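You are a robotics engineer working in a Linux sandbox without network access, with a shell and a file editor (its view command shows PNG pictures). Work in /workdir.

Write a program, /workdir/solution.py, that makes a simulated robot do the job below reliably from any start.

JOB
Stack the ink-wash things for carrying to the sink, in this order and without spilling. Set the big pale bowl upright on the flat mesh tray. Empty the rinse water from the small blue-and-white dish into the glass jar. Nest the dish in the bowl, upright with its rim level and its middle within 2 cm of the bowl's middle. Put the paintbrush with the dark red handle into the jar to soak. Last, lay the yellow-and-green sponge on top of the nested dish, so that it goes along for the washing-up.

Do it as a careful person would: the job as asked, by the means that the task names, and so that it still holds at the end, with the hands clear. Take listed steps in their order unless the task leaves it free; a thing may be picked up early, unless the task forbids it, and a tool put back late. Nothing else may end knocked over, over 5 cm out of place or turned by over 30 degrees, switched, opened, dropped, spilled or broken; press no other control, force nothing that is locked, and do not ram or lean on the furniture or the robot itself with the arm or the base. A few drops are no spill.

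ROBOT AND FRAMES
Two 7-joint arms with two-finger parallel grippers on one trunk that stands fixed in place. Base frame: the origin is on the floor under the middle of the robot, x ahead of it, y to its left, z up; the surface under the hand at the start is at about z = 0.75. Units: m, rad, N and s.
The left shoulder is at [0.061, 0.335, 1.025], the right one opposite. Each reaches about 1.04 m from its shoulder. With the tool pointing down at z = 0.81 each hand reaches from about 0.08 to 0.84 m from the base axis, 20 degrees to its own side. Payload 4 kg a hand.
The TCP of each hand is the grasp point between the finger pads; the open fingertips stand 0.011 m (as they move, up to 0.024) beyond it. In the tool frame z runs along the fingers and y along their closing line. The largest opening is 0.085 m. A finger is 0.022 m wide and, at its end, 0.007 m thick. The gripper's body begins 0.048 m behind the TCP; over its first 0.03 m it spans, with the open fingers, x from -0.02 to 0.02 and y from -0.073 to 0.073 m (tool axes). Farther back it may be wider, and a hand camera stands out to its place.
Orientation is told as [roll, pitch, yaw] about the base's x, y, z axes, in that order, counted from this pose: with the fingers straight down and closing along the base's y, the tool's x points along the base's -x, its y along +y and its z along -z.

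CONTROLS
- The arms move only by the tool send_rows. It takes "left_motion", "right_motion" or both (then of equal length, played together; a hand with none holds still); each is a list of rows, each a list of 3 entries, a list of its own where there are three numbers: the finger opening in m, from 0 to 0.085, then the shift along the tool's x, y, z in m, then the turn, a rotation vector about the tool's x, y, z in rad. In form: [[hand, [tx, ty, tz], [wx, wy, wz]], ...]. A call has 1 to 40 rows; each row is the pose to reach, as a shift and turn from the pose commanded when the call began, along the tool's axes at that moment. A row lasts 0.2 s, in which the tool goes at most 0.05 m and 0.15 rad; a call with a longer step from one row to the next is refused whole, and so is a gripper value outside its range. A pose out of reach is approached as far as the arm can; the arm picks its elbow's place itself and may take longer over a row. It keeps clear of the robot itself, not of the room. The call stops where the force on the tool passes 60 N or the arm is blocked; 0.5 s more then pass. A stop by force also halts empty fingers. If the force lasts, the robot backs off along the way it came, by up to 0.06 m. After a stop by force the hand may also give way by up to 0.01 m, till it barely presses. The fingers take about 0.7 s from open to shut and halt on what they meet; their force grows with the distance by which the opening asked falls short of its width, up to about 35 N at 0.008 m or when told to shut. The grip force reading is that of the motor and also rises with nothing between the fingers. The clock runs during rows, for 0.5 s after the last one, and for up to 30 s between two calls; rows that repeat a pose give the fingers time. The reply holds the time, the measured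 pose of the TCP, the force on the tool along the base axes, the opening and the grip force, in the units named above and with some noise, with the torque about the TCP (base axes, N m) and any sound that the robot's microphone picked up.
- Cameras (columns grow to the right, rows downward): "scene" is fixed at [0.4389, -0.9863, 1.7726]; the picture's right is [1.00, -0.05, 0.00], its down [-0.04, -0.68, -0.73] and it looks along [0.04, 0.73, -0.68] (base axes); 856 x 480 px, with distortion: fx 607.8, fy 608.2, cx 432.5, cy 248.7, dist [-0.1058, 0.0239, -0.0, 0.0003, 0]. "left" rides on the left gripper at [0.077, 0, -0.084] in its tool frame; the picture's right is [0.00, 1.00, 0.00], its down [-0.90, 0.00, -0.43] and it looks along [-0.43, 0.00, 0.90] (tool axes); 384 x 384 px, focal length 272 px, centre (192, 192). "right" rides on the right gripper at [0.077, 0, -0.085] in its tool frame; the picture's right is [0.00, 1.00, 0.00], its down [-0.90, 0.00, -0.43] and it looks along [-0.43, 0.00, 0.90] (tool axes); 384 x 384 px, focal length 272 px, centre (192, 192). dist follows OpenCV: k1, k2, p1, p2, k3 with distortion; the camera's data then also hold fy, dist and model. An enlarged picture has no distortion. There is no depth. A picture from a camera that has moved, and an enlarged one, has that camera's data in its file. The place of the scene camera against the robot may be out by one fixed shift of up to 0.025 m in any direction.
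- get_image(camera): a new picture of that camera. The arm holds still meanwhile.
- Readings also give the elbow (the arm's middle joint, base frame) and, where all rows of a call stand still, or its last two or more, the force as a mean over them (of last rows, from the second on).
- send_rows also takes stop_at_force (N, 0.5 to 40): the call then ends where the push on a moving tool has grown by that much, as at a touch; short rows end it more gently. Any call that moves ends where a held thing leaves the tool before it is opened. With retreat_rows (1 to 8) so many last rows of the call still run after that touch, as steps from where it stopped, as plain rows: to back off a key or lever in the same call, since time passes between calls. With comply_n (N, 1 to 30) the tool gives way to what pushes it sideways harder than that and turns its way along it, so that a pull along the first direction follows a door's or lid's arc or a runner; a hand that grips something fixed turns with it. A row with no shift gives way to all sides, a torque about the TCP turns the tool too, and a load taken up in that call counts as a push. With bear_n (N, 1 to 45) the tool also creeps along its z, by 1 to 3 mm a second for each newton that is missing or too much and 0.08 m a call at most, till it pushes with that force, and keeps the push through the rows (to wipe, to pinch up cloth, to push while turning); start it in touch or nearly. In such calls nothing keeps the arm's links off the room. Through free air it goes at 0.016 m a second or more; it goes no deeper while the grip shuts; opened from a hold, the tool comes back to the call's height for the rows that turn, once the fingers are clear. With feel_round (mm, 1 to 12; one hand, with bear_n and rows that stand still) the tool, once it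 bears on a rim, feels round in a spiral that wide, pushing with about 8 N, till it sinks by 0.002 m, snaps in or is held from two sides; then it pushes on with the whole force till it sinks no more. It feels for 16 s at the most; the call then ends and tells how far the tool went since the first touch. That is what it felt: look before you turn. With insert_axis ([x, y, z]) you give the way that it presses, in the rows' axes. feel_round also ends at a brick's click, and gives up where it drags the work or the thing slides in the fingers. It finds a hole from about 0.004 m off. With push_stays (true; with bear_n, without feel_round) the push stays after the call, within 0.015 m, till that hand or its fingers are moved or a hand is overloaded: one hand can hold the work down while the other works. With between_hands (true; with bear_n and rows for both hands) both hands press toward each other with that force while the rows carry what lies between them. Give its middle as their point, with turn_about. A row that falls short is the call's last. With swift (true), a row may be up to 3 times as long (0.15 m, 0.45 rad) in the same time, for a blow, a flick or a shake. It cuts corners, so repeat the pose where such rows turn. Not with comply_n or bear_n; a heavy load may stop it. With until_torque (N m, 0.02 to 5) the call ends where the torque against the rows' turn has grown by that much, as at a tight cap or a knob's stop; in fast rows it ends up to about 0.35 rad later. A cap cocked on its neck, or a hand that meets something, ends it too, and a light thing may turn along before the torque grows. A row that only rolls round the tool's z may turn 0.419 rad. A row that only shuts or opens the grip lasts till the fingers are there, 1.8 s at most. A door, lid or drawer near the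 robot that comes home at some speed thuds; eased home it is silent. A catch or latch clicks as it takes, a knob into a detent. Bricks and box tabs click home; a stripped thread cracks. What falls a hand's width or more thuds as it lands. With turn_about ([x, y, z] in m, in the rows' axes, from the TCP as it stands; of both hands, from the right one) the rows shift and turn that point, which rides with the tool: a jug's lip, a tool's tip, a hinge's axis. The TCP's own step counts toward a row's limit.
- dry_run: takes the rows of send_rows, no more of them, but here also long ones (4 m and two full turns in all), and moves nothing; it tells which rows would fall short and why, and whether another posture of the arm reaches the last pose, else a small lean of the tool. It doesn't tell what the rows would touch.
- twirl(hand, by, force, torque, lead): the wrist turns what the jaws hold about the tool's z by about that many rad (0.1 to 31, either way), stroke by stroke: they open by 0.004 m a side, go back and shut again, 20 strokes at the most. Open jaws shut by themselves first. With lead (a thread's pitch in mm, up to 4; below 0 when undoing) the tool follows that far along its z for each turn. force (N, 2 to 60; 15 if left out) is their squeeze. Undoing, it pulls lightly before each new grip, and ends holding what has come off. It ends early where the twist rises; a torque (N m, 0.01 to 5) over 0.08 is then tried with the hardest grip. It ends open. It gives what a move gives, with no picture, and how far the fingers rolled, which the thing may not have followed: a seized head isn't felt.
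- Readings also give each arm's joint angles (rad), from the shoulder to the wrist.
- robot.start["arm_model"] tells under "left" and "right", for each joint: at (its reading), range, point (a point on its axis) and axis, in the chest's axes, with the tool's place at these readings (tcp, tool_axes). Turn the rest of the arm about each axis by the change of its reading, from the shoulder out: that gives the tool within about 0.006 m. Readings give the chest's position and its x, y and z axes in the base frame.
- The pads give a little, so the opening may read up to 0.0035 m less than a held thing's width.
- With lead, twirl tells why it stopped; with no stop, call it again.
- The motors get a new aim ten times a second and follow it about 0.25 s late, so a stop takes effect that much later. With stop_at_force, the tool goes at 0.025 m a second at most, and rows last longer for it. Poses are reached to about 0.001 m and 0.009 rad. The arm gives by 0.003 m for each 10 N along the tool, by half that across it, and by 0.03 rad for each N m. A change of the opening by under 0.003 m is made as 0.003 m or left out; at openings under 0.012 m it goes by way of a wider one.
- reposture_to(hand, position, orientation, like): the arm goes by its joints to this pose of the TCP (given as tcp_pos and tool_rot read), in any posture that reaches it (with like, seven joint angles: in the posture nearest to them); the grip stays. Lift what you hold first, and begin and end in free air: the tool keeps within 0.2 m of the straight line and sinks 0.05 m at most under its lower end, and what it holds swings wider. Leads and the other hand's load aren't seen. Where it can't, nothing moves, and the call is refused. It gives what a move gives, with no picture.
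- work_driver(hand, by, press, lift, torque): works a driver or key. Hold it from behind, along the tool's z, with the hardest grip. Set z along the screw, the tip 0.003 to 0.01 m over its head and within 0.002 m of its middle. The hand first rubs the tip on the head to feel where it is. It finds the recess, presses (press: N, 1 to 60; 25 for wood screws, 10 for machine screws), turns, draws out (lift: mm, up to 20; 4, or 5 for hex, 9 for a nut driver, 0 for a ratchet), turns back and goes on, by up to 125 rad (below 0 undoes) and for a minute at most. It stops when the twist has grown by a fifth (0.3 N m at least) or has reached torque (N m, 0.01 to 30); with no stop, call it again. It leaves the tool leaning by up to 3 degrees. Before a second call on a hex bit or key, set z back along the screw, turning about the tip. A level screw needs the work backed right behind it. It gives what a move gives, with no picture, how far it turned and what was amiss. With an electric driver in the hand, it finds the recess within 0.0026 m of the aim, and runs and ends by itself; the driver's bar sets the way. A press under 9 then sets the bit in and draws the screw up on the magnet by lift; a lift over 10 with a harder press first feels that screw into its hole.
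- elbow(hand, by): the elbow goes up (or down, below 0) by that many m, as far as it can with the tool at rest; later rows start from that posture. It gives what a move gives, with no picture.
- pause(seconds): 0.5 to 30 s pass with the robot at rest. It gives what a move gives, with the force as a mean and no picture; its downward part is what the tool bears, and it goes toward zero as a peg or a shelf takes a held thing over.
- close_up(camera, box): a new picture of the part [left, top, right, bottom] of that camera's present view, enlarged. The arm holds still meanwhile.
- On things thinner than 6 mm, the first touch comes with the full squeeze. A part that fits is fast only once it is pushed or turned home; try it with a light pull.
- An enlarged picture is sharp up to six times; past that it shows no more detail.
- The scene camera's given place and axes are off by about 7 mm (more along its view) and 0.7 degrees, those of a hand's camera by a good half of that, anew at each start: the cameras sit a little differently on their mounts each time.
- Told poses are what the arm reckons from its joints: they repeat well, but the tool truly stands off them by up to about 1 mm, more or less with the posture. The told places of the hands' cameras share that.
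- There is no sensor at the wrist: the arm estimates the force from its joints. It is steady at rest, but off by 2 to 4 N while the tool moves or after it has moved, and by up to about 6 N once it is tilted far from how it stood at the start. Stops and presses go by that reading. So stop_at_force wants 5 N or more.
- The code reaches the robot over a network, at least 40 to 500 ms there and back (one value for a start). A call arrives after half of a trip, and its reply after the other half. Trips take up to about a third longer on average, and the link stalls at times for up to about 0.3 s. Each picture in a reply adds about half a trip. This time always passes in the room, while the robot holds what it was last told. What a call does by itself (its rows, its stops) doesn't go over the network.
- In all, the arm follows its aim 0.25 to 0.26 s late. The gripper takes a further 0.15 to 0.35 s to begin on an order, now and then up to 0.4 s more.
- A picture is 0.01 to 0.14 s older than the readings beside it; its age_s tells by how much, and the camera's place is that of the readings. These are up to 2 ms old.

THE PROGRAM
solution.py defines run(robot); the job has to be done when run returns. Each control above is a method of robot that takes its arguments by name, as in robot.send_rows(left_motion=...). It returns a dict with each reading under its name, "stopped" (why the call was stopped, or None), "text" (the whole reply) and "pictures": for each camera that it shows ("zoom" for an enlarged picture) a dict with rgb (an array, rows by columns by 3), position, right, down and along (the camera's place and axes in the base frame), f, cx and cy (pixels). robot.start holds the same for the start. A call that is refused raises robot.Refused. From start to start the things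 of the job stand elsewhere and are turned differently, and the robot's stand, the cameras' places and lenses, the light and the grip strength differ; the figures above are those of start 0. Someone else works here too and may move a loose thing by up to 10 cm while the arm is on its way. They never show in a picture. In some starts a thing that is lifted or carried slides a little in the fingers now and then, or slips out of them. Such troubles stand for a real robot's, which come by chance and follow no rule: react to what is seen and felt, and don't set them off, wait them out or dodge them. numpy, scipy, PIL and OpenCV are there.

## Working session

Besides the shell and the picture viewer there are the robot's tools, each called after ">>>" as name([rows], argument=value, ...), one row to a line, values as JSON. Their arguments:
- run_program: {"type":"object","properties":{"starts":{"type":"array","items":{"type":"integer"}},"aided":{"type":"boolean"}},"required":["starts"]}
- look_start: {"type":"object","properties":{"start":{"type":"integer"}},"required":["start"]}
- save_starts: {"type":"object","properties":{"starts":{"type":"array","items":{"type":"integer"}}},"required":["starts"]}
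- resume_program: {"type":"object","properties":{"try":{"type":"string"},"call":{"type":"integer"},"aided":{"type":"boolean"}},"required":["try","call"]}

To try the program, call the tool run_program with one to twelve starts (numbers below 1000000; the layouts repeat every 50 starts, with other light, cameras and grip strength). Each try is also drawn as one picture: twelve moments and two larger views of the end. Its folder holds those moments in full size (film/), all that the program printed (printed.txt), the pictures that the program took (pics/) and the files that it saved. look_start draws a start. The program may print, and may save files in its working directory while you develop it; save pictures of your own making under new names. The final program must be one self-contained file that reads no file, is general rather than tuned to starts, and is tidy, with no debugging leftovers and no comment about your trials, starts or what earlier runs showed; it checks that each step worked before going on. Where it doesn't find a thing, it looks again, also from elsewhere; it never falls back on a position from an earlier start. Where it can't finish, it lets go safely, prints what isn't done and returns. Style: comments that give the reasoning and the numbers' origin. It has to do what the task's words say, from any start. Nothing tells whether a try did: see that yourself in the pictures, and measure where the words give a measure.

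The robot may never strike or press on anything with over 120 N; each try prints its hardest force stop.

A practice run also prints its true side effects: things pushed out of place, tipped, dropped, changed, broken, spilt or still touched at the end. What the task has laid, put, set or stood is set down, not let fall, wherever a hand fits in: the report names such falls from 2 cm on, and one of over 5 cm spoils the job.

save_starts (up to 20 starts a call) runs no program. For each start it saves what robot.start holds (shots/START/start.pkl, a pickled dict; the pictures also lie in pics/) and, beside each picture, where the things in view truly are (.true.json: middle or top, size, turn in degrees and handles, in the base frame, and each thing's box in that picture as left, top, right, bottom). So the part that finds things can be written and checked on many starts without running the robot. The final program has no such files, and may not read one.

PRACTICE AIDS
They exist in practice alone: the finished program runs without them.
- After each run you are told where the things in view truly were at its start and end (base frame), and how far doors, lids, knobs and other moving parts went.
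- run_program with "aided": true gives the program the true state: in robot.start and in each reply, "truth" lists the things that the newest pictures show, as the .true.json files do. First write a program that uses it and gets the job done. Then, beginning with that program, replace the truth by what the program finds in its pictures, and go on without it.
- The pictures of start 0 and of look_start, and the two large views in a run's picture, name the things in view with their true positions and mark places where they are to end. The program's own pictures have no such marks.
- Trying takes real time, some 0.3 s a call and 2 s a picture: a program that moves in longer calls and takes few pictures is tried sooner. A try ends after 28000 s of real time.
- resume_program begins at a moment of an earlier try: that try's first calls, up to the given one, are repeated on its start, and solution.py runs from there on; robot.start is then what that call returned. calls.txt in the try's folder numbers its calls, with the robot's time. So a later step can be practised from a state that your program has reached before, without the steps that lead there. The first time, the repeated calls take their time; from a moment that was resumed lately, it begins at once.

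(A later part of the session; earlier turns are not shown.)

View /workdir/dev/m1.png

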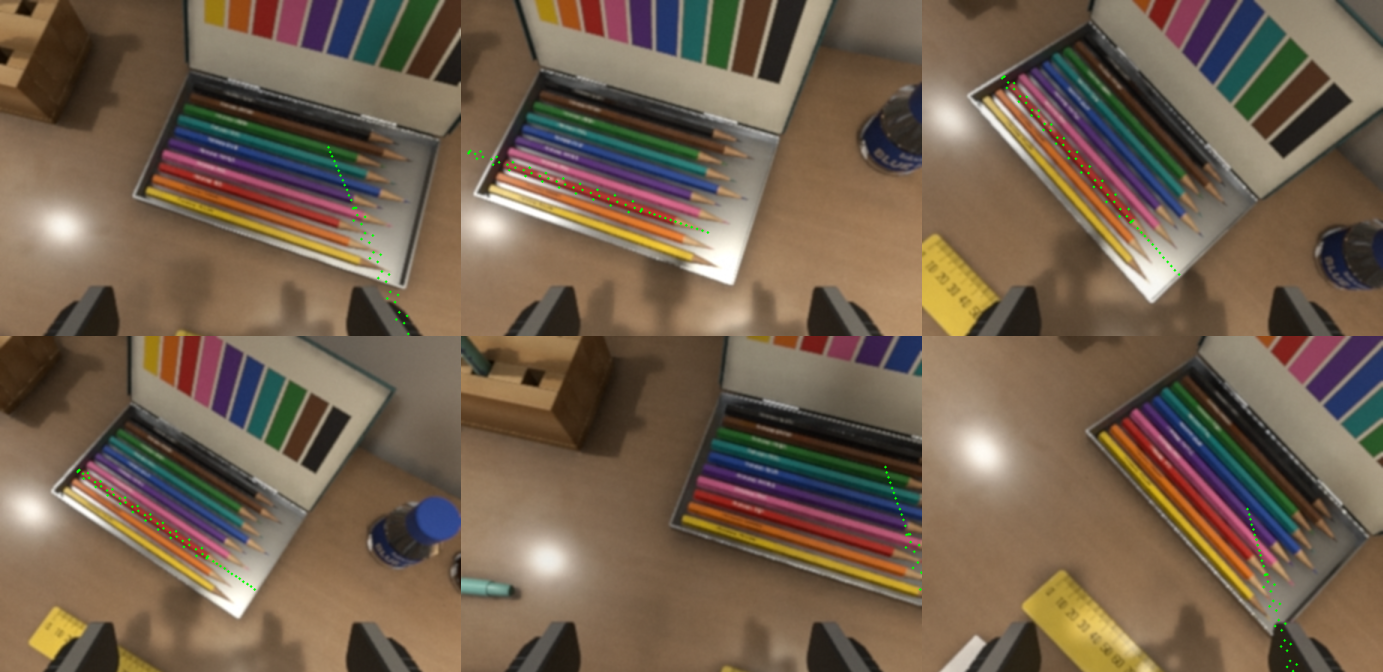

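```bash
cd /workdir && ls && wc -l src/*.py && cat src/b_vision.py
```

```text
build.sh
dev
pics
runs
shots
solution.py
src
src_ctx3
src_ctx4
src_ctx5
start0
  166 src/a_head.py
  373 src/b_vision.py
  427 src/c_motion.py
  426 src/d_job.py
 1392 total


# ------------------------------------------------------------------------------------------------
# Pictures
# ------------------------------------------------------------------------------------------------
def told_pose(picture):
    axes = np.column_stack([picture[name] for name in ("right", "down", "along")])
    return Pose(np.array(picture["position"]), turn(turn_vector(axes)))


class View:
    """A picture taken from `pose`. Its colours are given relative to that of the bare table,
    which undoes the camera's colour cast."""

    def __init__(self, picture, pose, table_colour):
        self.pose, self.focal = pose, picture["f"]
        self.centre = np.array([picture["cx"], picture["cy"]]) - 0.5   # pixel 0 spans 0 to 1
        # The offset of 10 keeps the grain of dark parts from counting as colour.
        smooth = cv2.GaussianBlur(picture["rgb"].astype(np.float32), (0, 0), 0.6)
        self.rgb = (smooth + 10) / np.float32(table_colour + 10)
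        self.free = np.pad(np.ones(np.subtract(smooth.shape[:2], 4), np.uint8), 2)

    def project(self, points):
        local = self.pose.inverse()(points)
        flat = local[..., :2] / np.maximum(local[..., 2:], 0.005)
        return np.clip(flat * self.focal + self.centre, -2e4, 2e4)

    def hide(self, hull):
        """Leave out the part of the picture that a convex body covers."""
        corners = cv2.convexHull(np.round(self.project(hull)).astype(np.int32))
        cv2.fillConvexPoly(self.free, corners, 0)
        cv2.polylines(self.free, [corners], True, 0, 3)

    def pixel_size(self, point):
        return np.linalg.norm(point - self.pose.p) / self.focal

    def sample(self, points):
        """The colours at a two-dimensional array of points, and which of them show."""
        pixels = self.project(points).astype(np.float32)
        colours = cv2.remap(self.rgb, pixels, None, cv2.INTER_LINEAR,
                            borderMode=cv2.BORDER_REPLICATE)
        return colours, cv2.remap(self.free, pixels, None, cv2.INTER_NEAREST) > 0

    def freest_ray(self):
        """The direction to the middle of the widest free part of the picture."""
        room = cv2.distanceTransform(self.free, cv2.DIST_L2, 5)
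        pixel = np.argwhere(room > 0.95 * room.max()).mean(0)[::-1]
        return self.pose.R @ np.append((pixel - self.centre) / self.focal, 1)


def plan_grid(area, z, step):
    """Points of the level plane z over area = (least x, greatest x, least y, greatest y)."""
    x, y = np.meshgrid(np.arange(area[0], area[1], step), np.arange(area[2], area[3], step),
                       indexing="ij")
    return np.dstack([x, y, np.full_like(x, z)])


def around(point, reach):
    """An area to search. It ends short of the robot, whose round feet look much like rims."""
    x, y = max(point[0], NEAR_EDGE), point[1]
    return max(x - reach, NEAR_EDGE), x + reach, y - reach, y + reach


# ------------------------------------------------------------------------------------------------
# Outlines. A cue gets the colours inside, on and outside a supposed outline, and says how much
# they look like it; each is scaled so that a clear case gives 1 or more.
# ------------------------------------------------------------------------------------------------
def contrast(a, b):
    return 2 * (a - b) / (a + b)


def brightness(colour):
    return (colour[..., 0] + colour[..., 1] + colour[..., 2]) / 3


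def paleness(colour):
    """0 on the brown table and in its shadows, about 0.7 on white or grey."""
    return contrast(colour[..., 2], colour[..., 0])


def greenness(colour):
    """About 0 on brown, yellow, white and blue-grey, 0.6 on the sponge's top."""
    red, green, blue = np.moveaxis(colour, -1, 0)
    return contrast(green, red) + np.minimum(contrast(green, blue), 0)


def redness(colour):
    """About 0 on brown, white and grey, 0.2 to 0.5 on the brush's handle, 1 on a red pencil."""
    return contrast(colour[..., 0], colour[..., 1]) + contrast(colour[..., 2], colour[..., 1])


def unlikeness(a, b):
    return np.abs(contrast(brightness(a), brightness(b))) + np.abs(paleness(a) - paleness(b))


def pale_edge(inside, on, outside):
    return (contrast(inside[..., 2], outside[..., 2])
            + 0.5 * (paleness(inside) - paleness(outside))) / 0.45


def china_edge(inside, on, outside):
    """The dish's cream rim is paler than the table, and warmer than the blue-grey bowl."""
    warmer = np.minimum(contrast(inside[..., 0], outside[..., 0]), paleness(inside) - 0.1) / 0.2
    return np.maximum(pale_edge(inside, on, outside), warmer)


def pale_face(inside, on, outside):
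    return paleness(on) / 0.35


def black_edge(inside, on, outside):
    return contrast(brightness(outside), brightness(inside)) / 0.3


def dark_line(inside, on, outside):
    return contrast(np.minimum(brightness(inside), brightness(outside)), brightness(on)) / 0.2


def steel_line(inside, on, outside):
    """Steel is greyer than the table, whether it mirrors light or dark; a shadow is not. The
    mesh inside the tray's rim is partly steel too, but never as bright as a white card."""
    greyer = paleness(on) - paleness(outside)
    ridge = np.minimum(greyer, 0.5 * greyer + paleness(on) - paleness(inside))
    return np.minimum(ridge, 0.5 - contrast(brightness(inside), brightness(outside))) / 0.15


def green_edge(inside, on, outside):
    return (greenness(inside) - greenness(outside)) / 0.35


def red_line(inside, on, outside):
    """A dull red line on a plain ground. A pencil is yellower or bluer, and being redder doesn't
    make up for its gaudy neighbours."""
    ground = np.maximum(np.abs(redness(inside)), np.abs(redness(outside)))
    dull = 0.55 - np.abs(paleness(on) - 0.1)
    return np.minimum(np.minimum(redness(on), 0.4) - ground, dull) / 0.2


def red_edge(inside, on, outside):
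    return (np.minimum(redness(inside), 0.6) - np.abs(redness(outside))) / 0.22


def any_line(inside, on, outside):
    return np.minimum(unlikeness(on, inside), unlikeness(on, outside)) / 0.3


@dataclass
class Stretch:
    """Points of an outline in the thing's own frame, with its directions there. Colours are
    compared `gap` to either side, or 1.2 pixels where that is more."""
    points: np.ndarray
    normals: np.ndarray     # outward
    tangents: np.ndarray
    cue: object
    gap: float
    exact: bool             # whether the cue peaks sharply enough to measure by


def ring(radius, count, cue, gap, exact=True):
    normals = np.array([heading(a) for a in turns(count)])
    return [Stretch(radius * normals, normals, np.cross(Z, normals), cue, gap, exact)]


def line(start, end, count, normal, cue, gap, exact=True):
    tangent = np.subtract(end, start) / np.linalg.norm(np.subtract(end, start))
    return [Stretch(np.linspace(start, end, count), np.tile(normal, (count, 1)),
                    np.tile(tangent, (count, 1)), cue, gap, exact)]


def rectangle(length, width, corner, cue, gap):
    a, b = length / 2, width / 2
    return [stretch for s in (1, -1) for stretch in
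            line((corner - a, s * b, 0), (a - corner, s * b, 0), 18, s * Y, cue, gap)
            + line((s * a, corner - b, 0), (s * a, b - corner, 0), 12, s * X, cue, gap)]


@dataclass(eq=False)
class Shape:
    """How a thing looks. Its frame lies in the middle of its outline, with z up."""
    name: str
    outline: list
    slack: float              # how far a true edge may lie off the ideal one
    hull: np.ndarray = None   # corners of a convex body that holds it
    height: float = 0.0       # of the outline above what the thing stands on
    floors: tuple = (TABLE,)  # what it may stand on during the job
    yaws: tuple = (0.0,)      # the turns to try in a search


BOWL_INSIDE = TABLE + TRAY_HEIGHT + BOWL_FLOOR
HANDLE_END, HANDLE_NECK = -BRUSH_LENGTH / 2, HANDLE_LENGTH - BRUSH_LENGTH / 2

# Bowl and dish are out of round by 1 mm and 0.5 mm. Blur makes the bowl look 0.5 mm wider in
# radius, and the sponge 2 mm wider all round.
BOWL = Shape("bowl", ring(BOWL_RADIUS + 0.0005, 72, pale_edge, 0.001), 0.002,
             revolved(BOWL_PROFILE), BOWL_HEIGHT, (TABLE, TABLE + TRAY_HEIGHT))
DISH = Shape("dish", ring(DISH_RADIUS, 72, china_edge, 0.0007)
             + ring(DISH_RADIUS - 0.006, 24, pale_face, 0.001, exact=False), 0.0012,
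             revolved(DISH_PROFILE), DISH_HEIGHT, (TABLE, BOWL_INSIDE))
JAR = Shape("jar", ring(JAR_RIM, 72, dark_line, 0.0025), 0.001,
            revolved([(JAR_RADIUS, 0), (JAR_RADIUS, -JAR_HEIGHT)]), JAR_HEIGHT - 0.001)
TRAY = Shape("tray", rectangle(TRAY_LENGTH, TRAY_WIDTH, 0.006, steel_line, 0.003), 0.0015,
             box((-0.5, 0.5), (-0.5, 0.5), (-1, 0)) * (TRAY_LENGTH, TRAY_WIDTH, TRAY_HEIGHT),
             TRAY_HEIGHT - 0.001, yaws=turns(72)[:36])
SPONGE = Shape("sponge", rectangle(SPONGE_LENGTH + 0.004, SPONGE_WIDTH + 0.004, 0.01, green_edge,
                                   0.0015), 0.0025,
               box((-0.5, 0.5), (-0.5, 0.5), (-0.94, 0.06))
               * (SPONGE_LENGTH, SPONGE_WIDTH, SPONGE_HEIGHT),
               0.94 * SPONGE_HEIGHT, (TABLE, BOWL_INSIDE + DISH_HEIGHT), turns(72)[:36])
# The brush's x points to the bristles. Its handle has a gleam down the middle, so it is measured
# by its sides and ends. Ferrule and bristles only tell which way round it lies.
BRUSH = Shape("brush",
              line((HANDLE_END + 0.005) * X, (HANDLE_NECK - 0.005) * X, 20, Y, red_line, 0.007,
                   exact=False)
              + [stretch for s in (1, -1) for stretch in
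                 line((HANDLE_END + 0.008, s * 0.003, 0), (HANDLE_NECK - 0.008, s * 0.004, 0), 10,
                      s * Y, red_edge, 0.0015)]
              + line((HANDLE_END, -0.001, 0), (HANDLE_END, 0.001, 0), 3, -X, red_edge, 0.002)
              + line((HANDLE_NECK, -0.001, 0), (HANDLE_NECK, 0.001, 0), 3, X, red_edge, 0.002)
              + line((HANDLE_NECK + 0.006) * X, (BRUSH_LENGTH / 2 - 0.005) * X, 12, Y, any_line,
                     0.010, exact=False), 0.0015,
              box(np.linspace(-0.5, 0.5, 9) * BRUSH_LENGTH, (-0.006, 0.006), (-0.004, 0.004)),
              HANDLE_RADIUS, yaws=turns(90))
# The black pads of the open fingers as their own camera sees them, in the tool frame. The slack
# allows for a camera that is turned on its mount by a degree or so.
PADS = Shape("pads", [
    stretch for y in (0.0426, -0.0426) for stretch in
    line((-0.004, y, 0.011), (0.007, y, 0.011), 20, Z, black_edge, 0.001)
    + line((0.0135, y, 0.002), (0.0135, y, -0.012), 10, X, black_edge, 0.0015)
    + line((-0.0101, y, 0.004), (-0.0101, y, -0.012), 10, -X, black_edge, 0.0015)], 0.0012)


def search(view, shape, area, z):
    """Up to three likely level poses of a shape at height z with its middle in `area`."""
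    step = 0.002
    border = int(np.linalg.norm(shape.hull[:, :2], axis=1).max() / step) + 3
    grid = plan_grid(np.add(area, step * border * np.array([-1, 1, -1, 1])), z, step)
    colours, seen = view.sample(grid)
    seen = cv2.erode(seen.astype(np.uint8), np.ones((5, 5), np.uint8)).astype(np.float32)
    rows, columns = seen.shape[0] - 2 * border, seen.shape[1] - 2 * border
    answers = {}

    def answer(stretch, normal):
        """The cue at every cell, for outlines that face this way (to the nearest 15 degrees)."""
        key = stretch.cue, round(bearing(normal) / (np.pi / 12)) % 24
        if key not in answers:
            dx, dy, _ = heading(key[1] * np.pi / 12) * max(stretch.gap, 0.003) / step
            inside, outside = (
                cv2.warpAffine(colours, np.float32([[1, 0, s * dy], [0, 1, s * dx]]),
                               seen.shape[::-1], borderMode=cv2.BORDER_REPLICATE) for s in (1, -1))
            cue = np.clip(stretch.cue(inside, colours, outside), -0.3, 1)
            # A line may pass between two cells; each takes on most of its neighbours' answer.
            answers[key] = seen * (0.7 * cv2.dilate(cue, np.ones((3, 3), np.uint8)) + 0.3 * cue)
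        return answers[key]

    best, best_yaw = np.zeros((2, rows, columns), np.float32)
    points = sum(len(stretch.points) for stretch in shape.outline)
    for yaw in shape.yaws:
        total, shown = np.zeros((2, rows, columns), np.float32)
        axes = turn(yaw * Z)
        for stretch in shape.outline:
            cells = np.round(stretch.points @ axes.T / step).astype(int) + border
            for (i, j, _), normal in zip(cells, stretch.normals @ axes.T):
                total += answer(stretch, normal)[i:i + rows, j:j + columns]
                shown += seen[i:i + rows, j:j + columns]
        score = total / (0.75 * shown + 0.25 * points)     # a hidden part counts a little against
        best_yaw[score > best] = yaw
        best = np.maximum(best, score)
    poses = []
    while len(poses) < 3 and best.max() > 0.3:
        i, j = np.unravel_index(best.argmax(), best.shape)
        poses.append(level(grid[i + border, j + border], best_yaw[i, j]))
        cv2.circle(best, (int(j), int(i)), int(0.025 / step), 0, -1)
    return poses


@dataclass
class Sighting:
    pose: Pose
    match: float      # the share of the outline in view that looks as it should
    shown: float      # the share of the outline that is in view

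    @property
    def worth(self):
        return self.match * (0.4 + 0.6 * self.shown)


def trace(view, stretch, pose, reach):
    """Look along each normal, up to `reach` either way, for where the cue peaks. Gives the
    peaks' offsets, their strengths, and which points are in view."""
    pixel = view.pixel_size(pose.p)
    step = min(0.0005, pixel / 2)
    gap = int(round(max(stretch.gap, 1.2 * pixel) / step))
    span = int(reach / step) + 1
    offsets = step * np.arange(-span - gap, span + gap + 1)
    points = stretch.points[:, None] + offsets[:, None] * stretch.normals[:, None]
    sideways = stretch.tangents[:, None] * min(0.001, pixel)
    samples = [view.sample(pose(points + side * sideways)) for side in (-1, 0, 1)]
    colours, seen = sum(colours for colours, _ in samples) / 3, samples[1][1]
    cue = stretch.cue(colours[:, :-2 * gap], colours[:, gap:-gap], colours[:, 2 * gap:])
    usable = seen[:, :-2 * gap] & seen[:, 2 * gap:]
    cue, offsets = np.where(usable, cue, -1), offsets[gap:-gap]
    # Of two like peaks the nearer wins; its place is the middle of its upper part.
    peak = (cue * (1 - 0.3 * (offsets / reach) ** 2)).argmax(1)
    strength = cue[np.arange(len(cue)), peak]
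    close = np.abs(np.arange(len(offsets)) - peak[:, None]) <= gap + 1
    weight = np.maximum(cue - 0.6 * strength[:, None], 1e-6) * close
    return weight @ offsets / weight.sum(1), strength, usable[:, span]


# How far a fit may expect a pose to differ from its guess: along x, y, z, and turned about them.
# One view tells little of height and tilt; two views from different places tell all. A thing
# between the flat pads can slide along them, but hardly turn.
ONE_VIEW = np.array([0.02, 0.02, 0.004, 0, 0, 0.3])
TWO_VIEWS = np.array([0.02, 0.02, 0.02, 0.2, 0.2, 0.3])
IN_PLACE = np.array([0.005, 0.005, 0, 0, 0, 0.03])
IN_HAND = np.array([0.008, 0.002, 0.008, 0, 0, 0])


def fit(views, shape, guess, freedom, reaches=(0.007, 0.004, 0.003)):
    """Move a guessed pose till the shape's outline lies on the edges in the views."""
    free = freedom > 0
    scaled = np.zeros(free.sum())

    def pose_at(values):
        step = np.zeros(6)
        step[free] = values * freedom[free]
        return guess.nudged(step)

    for reach in reaches:
        pose, edges = pose_at(scaled), []
        for view, stretch in itertools.product(views, shape.outline):
            offset, strength, seen = trace(view, stretch, pose, reach)
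            use = seen & (strength > 0.3)
            if stretch.exact and use.any():
                points = stretch.points[use]
                found = view.project(pose(points + offset[use, None] * stretch.normals[use]))
                along = view.project(pose(points + 0.001 * stretch.tangents[use]))
                along = along - view.project(pose(points))
                across = along[:, ::-1] * (1, -1) / (np.linalg.norm(along, axis=1)[:, None] + 1e-9)
                weight = np.minimum(strength[use], 1) * view.pixel_size(pose.p) / shape.slack
                edges.append((view, points, found, across * weight[:, None]))

        def misfit(values):
            pose = pose_at(values)
            gaps = [((view.project(pose(points)) - found) * across).sum(1)
                    for view, points, found, across in edges]
            return np.concatenate(gaps + [values / 2])

        scaled = least_squares(misfit, scaled, loss="cauchy", max_nfev=15).x

    pose, good, shown = pose_at(scaled), [], []
    for view, stretch in itertools.product(views, shape.outline):
        offset, strength, seen = trace(view, stretch, pose, 0.004)
        slack = max(shape.slack, 0.7 * view.pixel_size(pose.p)) if stretch.exact else np.inf
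        good.extend(seen * np.clip(strength, 0, 1) * (np.abs(offset) < slack))
        shown.extend(seen)
    return Sighting(pose, sum(good) / max(sum(shown), 1), float(np.mean(shown)))


def best_of(sightings):
    return max(sightings, key=lambda sighting: sighting.worth, default=Sighting(None, 0.0, 0.0))


def settled(shape, pose):
    """The pose, put flat on the table if nearly so: the table is a better gauge than sight."""
    z = TABLE + shape.height
    return level(at_height(pose.p, z), bearing(pose.R[:, 0])) if pose.p[2] < z + 0.008 else pose


def spot(view, shape, area):
    """The best sighting of a thing that stands level somewhere in `area`."""
    return best_of(fit([view], shape, pose, ONE_VIEW) for floor in shape.floors
                   for pose in search(view, shape, area, floor + shape.height))
```

```bash
cd /workdir && cat src/a_head.py && cat dev/t_brush.py && cat dev/t_b2.py && cat dev/t_survey.py
```

```text
"""Stack the ink-wash things for carrying to the sink.

1. The left hand sets the bowl on the mesh tray.
2. The right hand empties the dish into the jar.
3. The dish is nested in the bowl.
4. The right hand stands the brush in the jar.
5. The sponge is laid on the dish.

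The tray lies on the robot's left, the dish and the sponge on its right, often further apart than
one arm reaches. So the right hand puts them down where the bowl stood, and the left hand takes
them from there.

Things are found by their outlines in the hand cameras' pictures. Each is measured again just
before it is gripped, in the hand before it is put down, and where it lies after the hand has left.
Units are m, rad, N and s; places are in the base frame unless said otherwise.
"""
import itertools
from dataclasses import dataclass, replace

import cv2
import numpy as np
from scipy.optimize import least_squares
from scipy.spatial.transform import Rotation

# ------------------------------------------------------------------------------------------------
# Measures. Those of the things were taken from close-up pictures; those of the robot come from
# its description and its arm model.
# ------------------------------------------------------------------------------------------------
TABLE = 0.75
NEAR_EDGE = 0.21                            # the robot's frame keeps the table at least so far off
BOWL_RADIUS, BOWL_HEIGHT, BOWL_FLOOR = 0.079, 0.051, 0.004
BOWL_WALL, BOWL_FLARE = 0.005, 0.2          # the wall's thickness, and how far it leans outward
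TRAY_LENGTH, TRAY_WIDTH, TRAY_HEIGHT = 0.150, 0.090, 0.017
DISH_RADIUS, DISH_HEIGHT = 0.0375, 0.027
JAR_RIM, JAR_RADIUS, JAR_HEIGHT, JAR_FLOOR = 0.0327, 0.037, 0.095, 0.004
BRUSH_LENGTH, HANDLE_LENGTH, HANDLE_RADIUS = 0.190, 0.137, 0.004
SPONGE_LENGTH, SPONGE_WIDTH, SPONGE_HEIGHT = 0.090, 0.060, 0.032
# Outer walls from the rim down: radius, height above the rim.
BOWL_PROFILE = np.array([(0.080, 0), (0.075, -0.025), (0.066, -0.042), (0.050, -BOWL_HEIGHT)])
DISH_PROFILE = np.array([(DISH_RADIUS, 0), (0.036, -0.009), (0.033, -0.019), (0.029, -0.024),
                         (0.022, -DISH_HEIGHT), (0, -DISH_HEIGHT)])

OPEN = 0.085
WRIST = 0.3095               # from the TCP back to the wrist's bending joint
UPPER_ARM, FOREARM = 0.4208, 0.3143
REACH = UPPER_ARM + FOREARM - 0.006          # to the wrist, with the elbow still bent by 0.26
SHOULDER = {"left": np.array([0.06, 0.33, 1.025]), "right": np.array([0.06, -0.33, 1.025])}
FINGERS_DOWN = np.diag([-1.0, 1.0, -1.0])    # the tool's axes at roll = pitch = yaw = 0
ORIGIN = np.zeros(3)
X, Y, Z = np.eye(3)


class Trouble(Exception):
    """Something did not go as planned; the step may be tried again."""


def require(condition, complaint):
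    if not condition:
        raise Trouble(complaint)


# ------------------------------------------------------------------------------------------------
# Geometry
# ------------------------------------------------------------------------------------------------
def turn(vector):
    return Rotation.from_rotvec(vector).as_matrix()


def turn_vector(matrix):
    return Rotation.from_matrix(matrix).as_rotvec()


def heading(angle):
    return np.array([np.cos(angle), np.sin(angle), 0.0])


def bearing(vector):
    return np.arctan2(vector[1], vector[0])


def apart(a, b):
    """Distance seen from above."""
    return np.hypot(a[0] - b[0], a[1] - b[1])


def at_height(point, z):
    return np.array([point[0], point[1], z])


@dataclass
class Pose:
    """A place p and axes R (as columns). pose @ other chains them; pose(points) maps points."""
    p: np.ndarray
    R: np.ndarray

    def __call__(self, points):
        return points @ self.R.T + self.p

    def __matmul__(self, other):
        return Pose(self(other.p), self.R @ other.R)

    def inverse(self):
        return Pose(-self.R.T @ self.p, self.R.T)

    def nudged(self, step):
        """Shifted by step[:3] and turned by step[3:], along its own axes."""
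        return self @ Pose(step[:3], turn(step[3:]))

    def step_to(self, other):
        change = self.inverse() @ other
        return np.r_[change.p, turn_vector(change.R)]

    def gap_to(self, other):
        """The distance and the angle between two poses."""
        return np.linalg.norm(self.step_to(other).reshape(2, 3), axis=1)

    def shifted(self, by):
        return Pose(self.p + by, self.R)

    def backed_off(self, by):
        return self.shifted(-by * self.R[:, 2])

    @property
    def tilt(self):
        return np.arccos(np.clip(self.R[2, 2], -1, 1))


def level(point, yaw=0.0):
    return Pose(np.array(point, float), turn(yaw * Z))


def tool_axes(pitch, roll=0.0):
    """Fingers down and closing along y, with the camera on the side of +x; a pitch lifts the
    camera's side."""
    return turn(roll * X) @ turn(-pitch * Y) @ np.diag([1.0, -1.0, -1.0])


def turns(count):
    return np.linspace(0, 2 * np.pi, count, endpoint=False)


def box(x, y, z):
    return np.array(list(itertools.product(x, y, z)), float)


def revolved(profile):
    return np.array([radius * heading(a) + z * Z for radius, z in profile for a in turns(24)])


def finger_hulls(opening):
    """Convex parts of the fingers in the tool frame, a little too large. The tips stand 0.024
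    beyond the TCP when shut and swing back to 0.011 on links 0.057 long."""
    inner = opening / 2 - 0.002
    tip = 0.026 - 0.057 + np.sqrt(0.057 ** 2 - (opening / 2 - 0.006) ** 2)
    sections = [box((-0.013, 0.016), (inner, inner + 0.014), (tip,)),
                box((-0.017, 0.017), (inner, inner + 0.026), (tip - 0.042,)),
                box((-0.022, 0.022), (0.0, 0.075), (-0.07,))]
    return [np.vstack(np.linspace(a, b, 5)) * (1, side, 1)
            for a, b in itertools.pairwise(sections) for side in (1, -1)]


# Points on the rest of the hand, in the tool frame: palm and wrist, camera, and the box opposite.
HAND_BODY = np.vstack([
    revolved([(0.046, -z) for z in (0.08, 0.13, 0.18, 0.24, 0.30)])[::2],
    box((0.06, 0.097), (-0.022, 0, 0.022), (-0.065, -0.11, -0.16)),
    box((-0.062,), (-0.028, 0, 0.028), (-0.072, -0.125))])
from useset import *
import plain_old as O
np.set_printoptions(precision=2,suppress=True,linewidth=220)
keep=pickle.load(open('/workdir/dev/brush_views.pkl','rb'))
res={}
for run,i,kind,p,R,m,sh in keep:
    v=view(run,'right',i); tp,yaw=D[run]['truth']['brush']; true=S.level(tp,np.radians(yaw))
    r=S.fit([v],S.BRUSH,true,S.ONE_VIEW); o=O.fit([v],O.BRUSH,O.Pose(true.p,true.R),O.ONE_VIEW)
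    flip=S.fit([v],S.BRUSH,true@S.level(-.053*S.X,np.pi),S.ONE_VIEW)
    res.setdefault(kind,[]).append([o.match,r.match,r.worth-flip.worth,*(1e3*true.inverse()(o.pose.p))[:2],*(1e3*true.inverse()(r.pose.p))[:2]])
for k,a in res.items():
    a=np.array(a); print(k,'old match, new match, lead over reversed, old err xy, new err xy')
    for q in (0,5,50,95,100): print('  ',q,np.percentile(a,q,axis=0))
for i in (1142,1145,1147,1157,1159,1169,1171,1184,1186,1197,1199,1203):
    v=view('039_start41','right',i)
    f=S.spot(v,S.BRUSH,S.around([.95,.03],.1))
    forced=max(S.fit([v],S.BRUSH,S.Pose(q.p,q.R),S.ONE_VIEW).match for q in O.search(v,O.BRUSH,O.around([.95,.03],.1),.754))
    print(i,round(f.match,2),round(f.worth,2),round(forced,2),end=' | ')
from useset import *
import plain_old as O
np.set_printoptions(precision=2,suppress=True,linewidth=220)
ims=[]
for i in (1145,1147,1159,1171,1199,1157):
    v=view('039_start41','right',i)
    f=S.spot(v,S.BRUSH,S.around([.95,.03],.1))
    print(i,round(f.match,2),round(f.shown,2),f.pose.p,[f"{st.cue.__name__}:{np.clip(s[seen],-1,1).mean():.2f}/{o[seen].mean()*1e3:.1f}" for st in S.BRUSH.outline for o,s,seen in [S.trace(v,st,f.pose,.004)] if seen.any()])
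    im=cv2.resize(v.raw[:,:,::-1],None,fx=2,fy=2).copy()
    for st in S.BRUSH.outline:
        for q in v.project(f.pose(st.points)): cv2.circle(im,tuple(int(x) for x in (q+.5)*2),2,(0,255,0),-1)
    ims.append(cv2.resize(im[:560],None,fx=.6,fy=.6,interpolation=cv2.INTER_AREA))
cv2.imwrite('/workdir/dev/m1.png',np.vstack([np.hstack(ims[:3]),np.hstack(ims[3:])]))
"""true and best false worth of each thing in the survey views"""
from useset import *
SH=dict(jar=S.JAR,dish=S.DISH,brush=S.BRUSH,sponge=S.SPONGE,bowl=S.BOWL,tray=S.TRAY)
names=sys.argv[2:] or list(SH); part=int(sys.argv[1])
for run,rec in list(D.items())[part::2]:
    line=run[:3]+'/'+run.split('start')[1].ljust(3)
    for n in names:
        shape=SH[n]; p=rec['truth'][n][0]; true=false=0; fp=None
        for side,i in {'bowl':[('left',1),('left',2)],'tray':[('left',1),('left',2)],'dish':[('right',1),('right',2),('left',1)]}.get(n,[('right',1),('right',2)]):
            v=view(run,side,i)
            other={'dish':'jar','tray':'bowl'}.get(n)
            if other: v.hide(S.level(S.at_height(rec['truth'][other][0],.75+SH[other].height))(SH[other].hull))
            for floor in shape.floors:
                for pose in S.search(v,shape,S.around(v.pose.p,.3),floor+shape.height):
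                    r=S.fit([v],shape,pose,S.ONE_VIEW)
                    if S.apart(r.pose.p,p)<(.13 if n=='brush' else .04): true=max(true,r.worth)
                    elif r.worth>false: false,fp=r.worth,r.pose.p
        line+=f" {n} {true:.2f} {false:.2f}"+(f"@{fp[0]:.2f},{fp[1]:.2f}" if false>.5 else '')
    print(line,flush=True)
```

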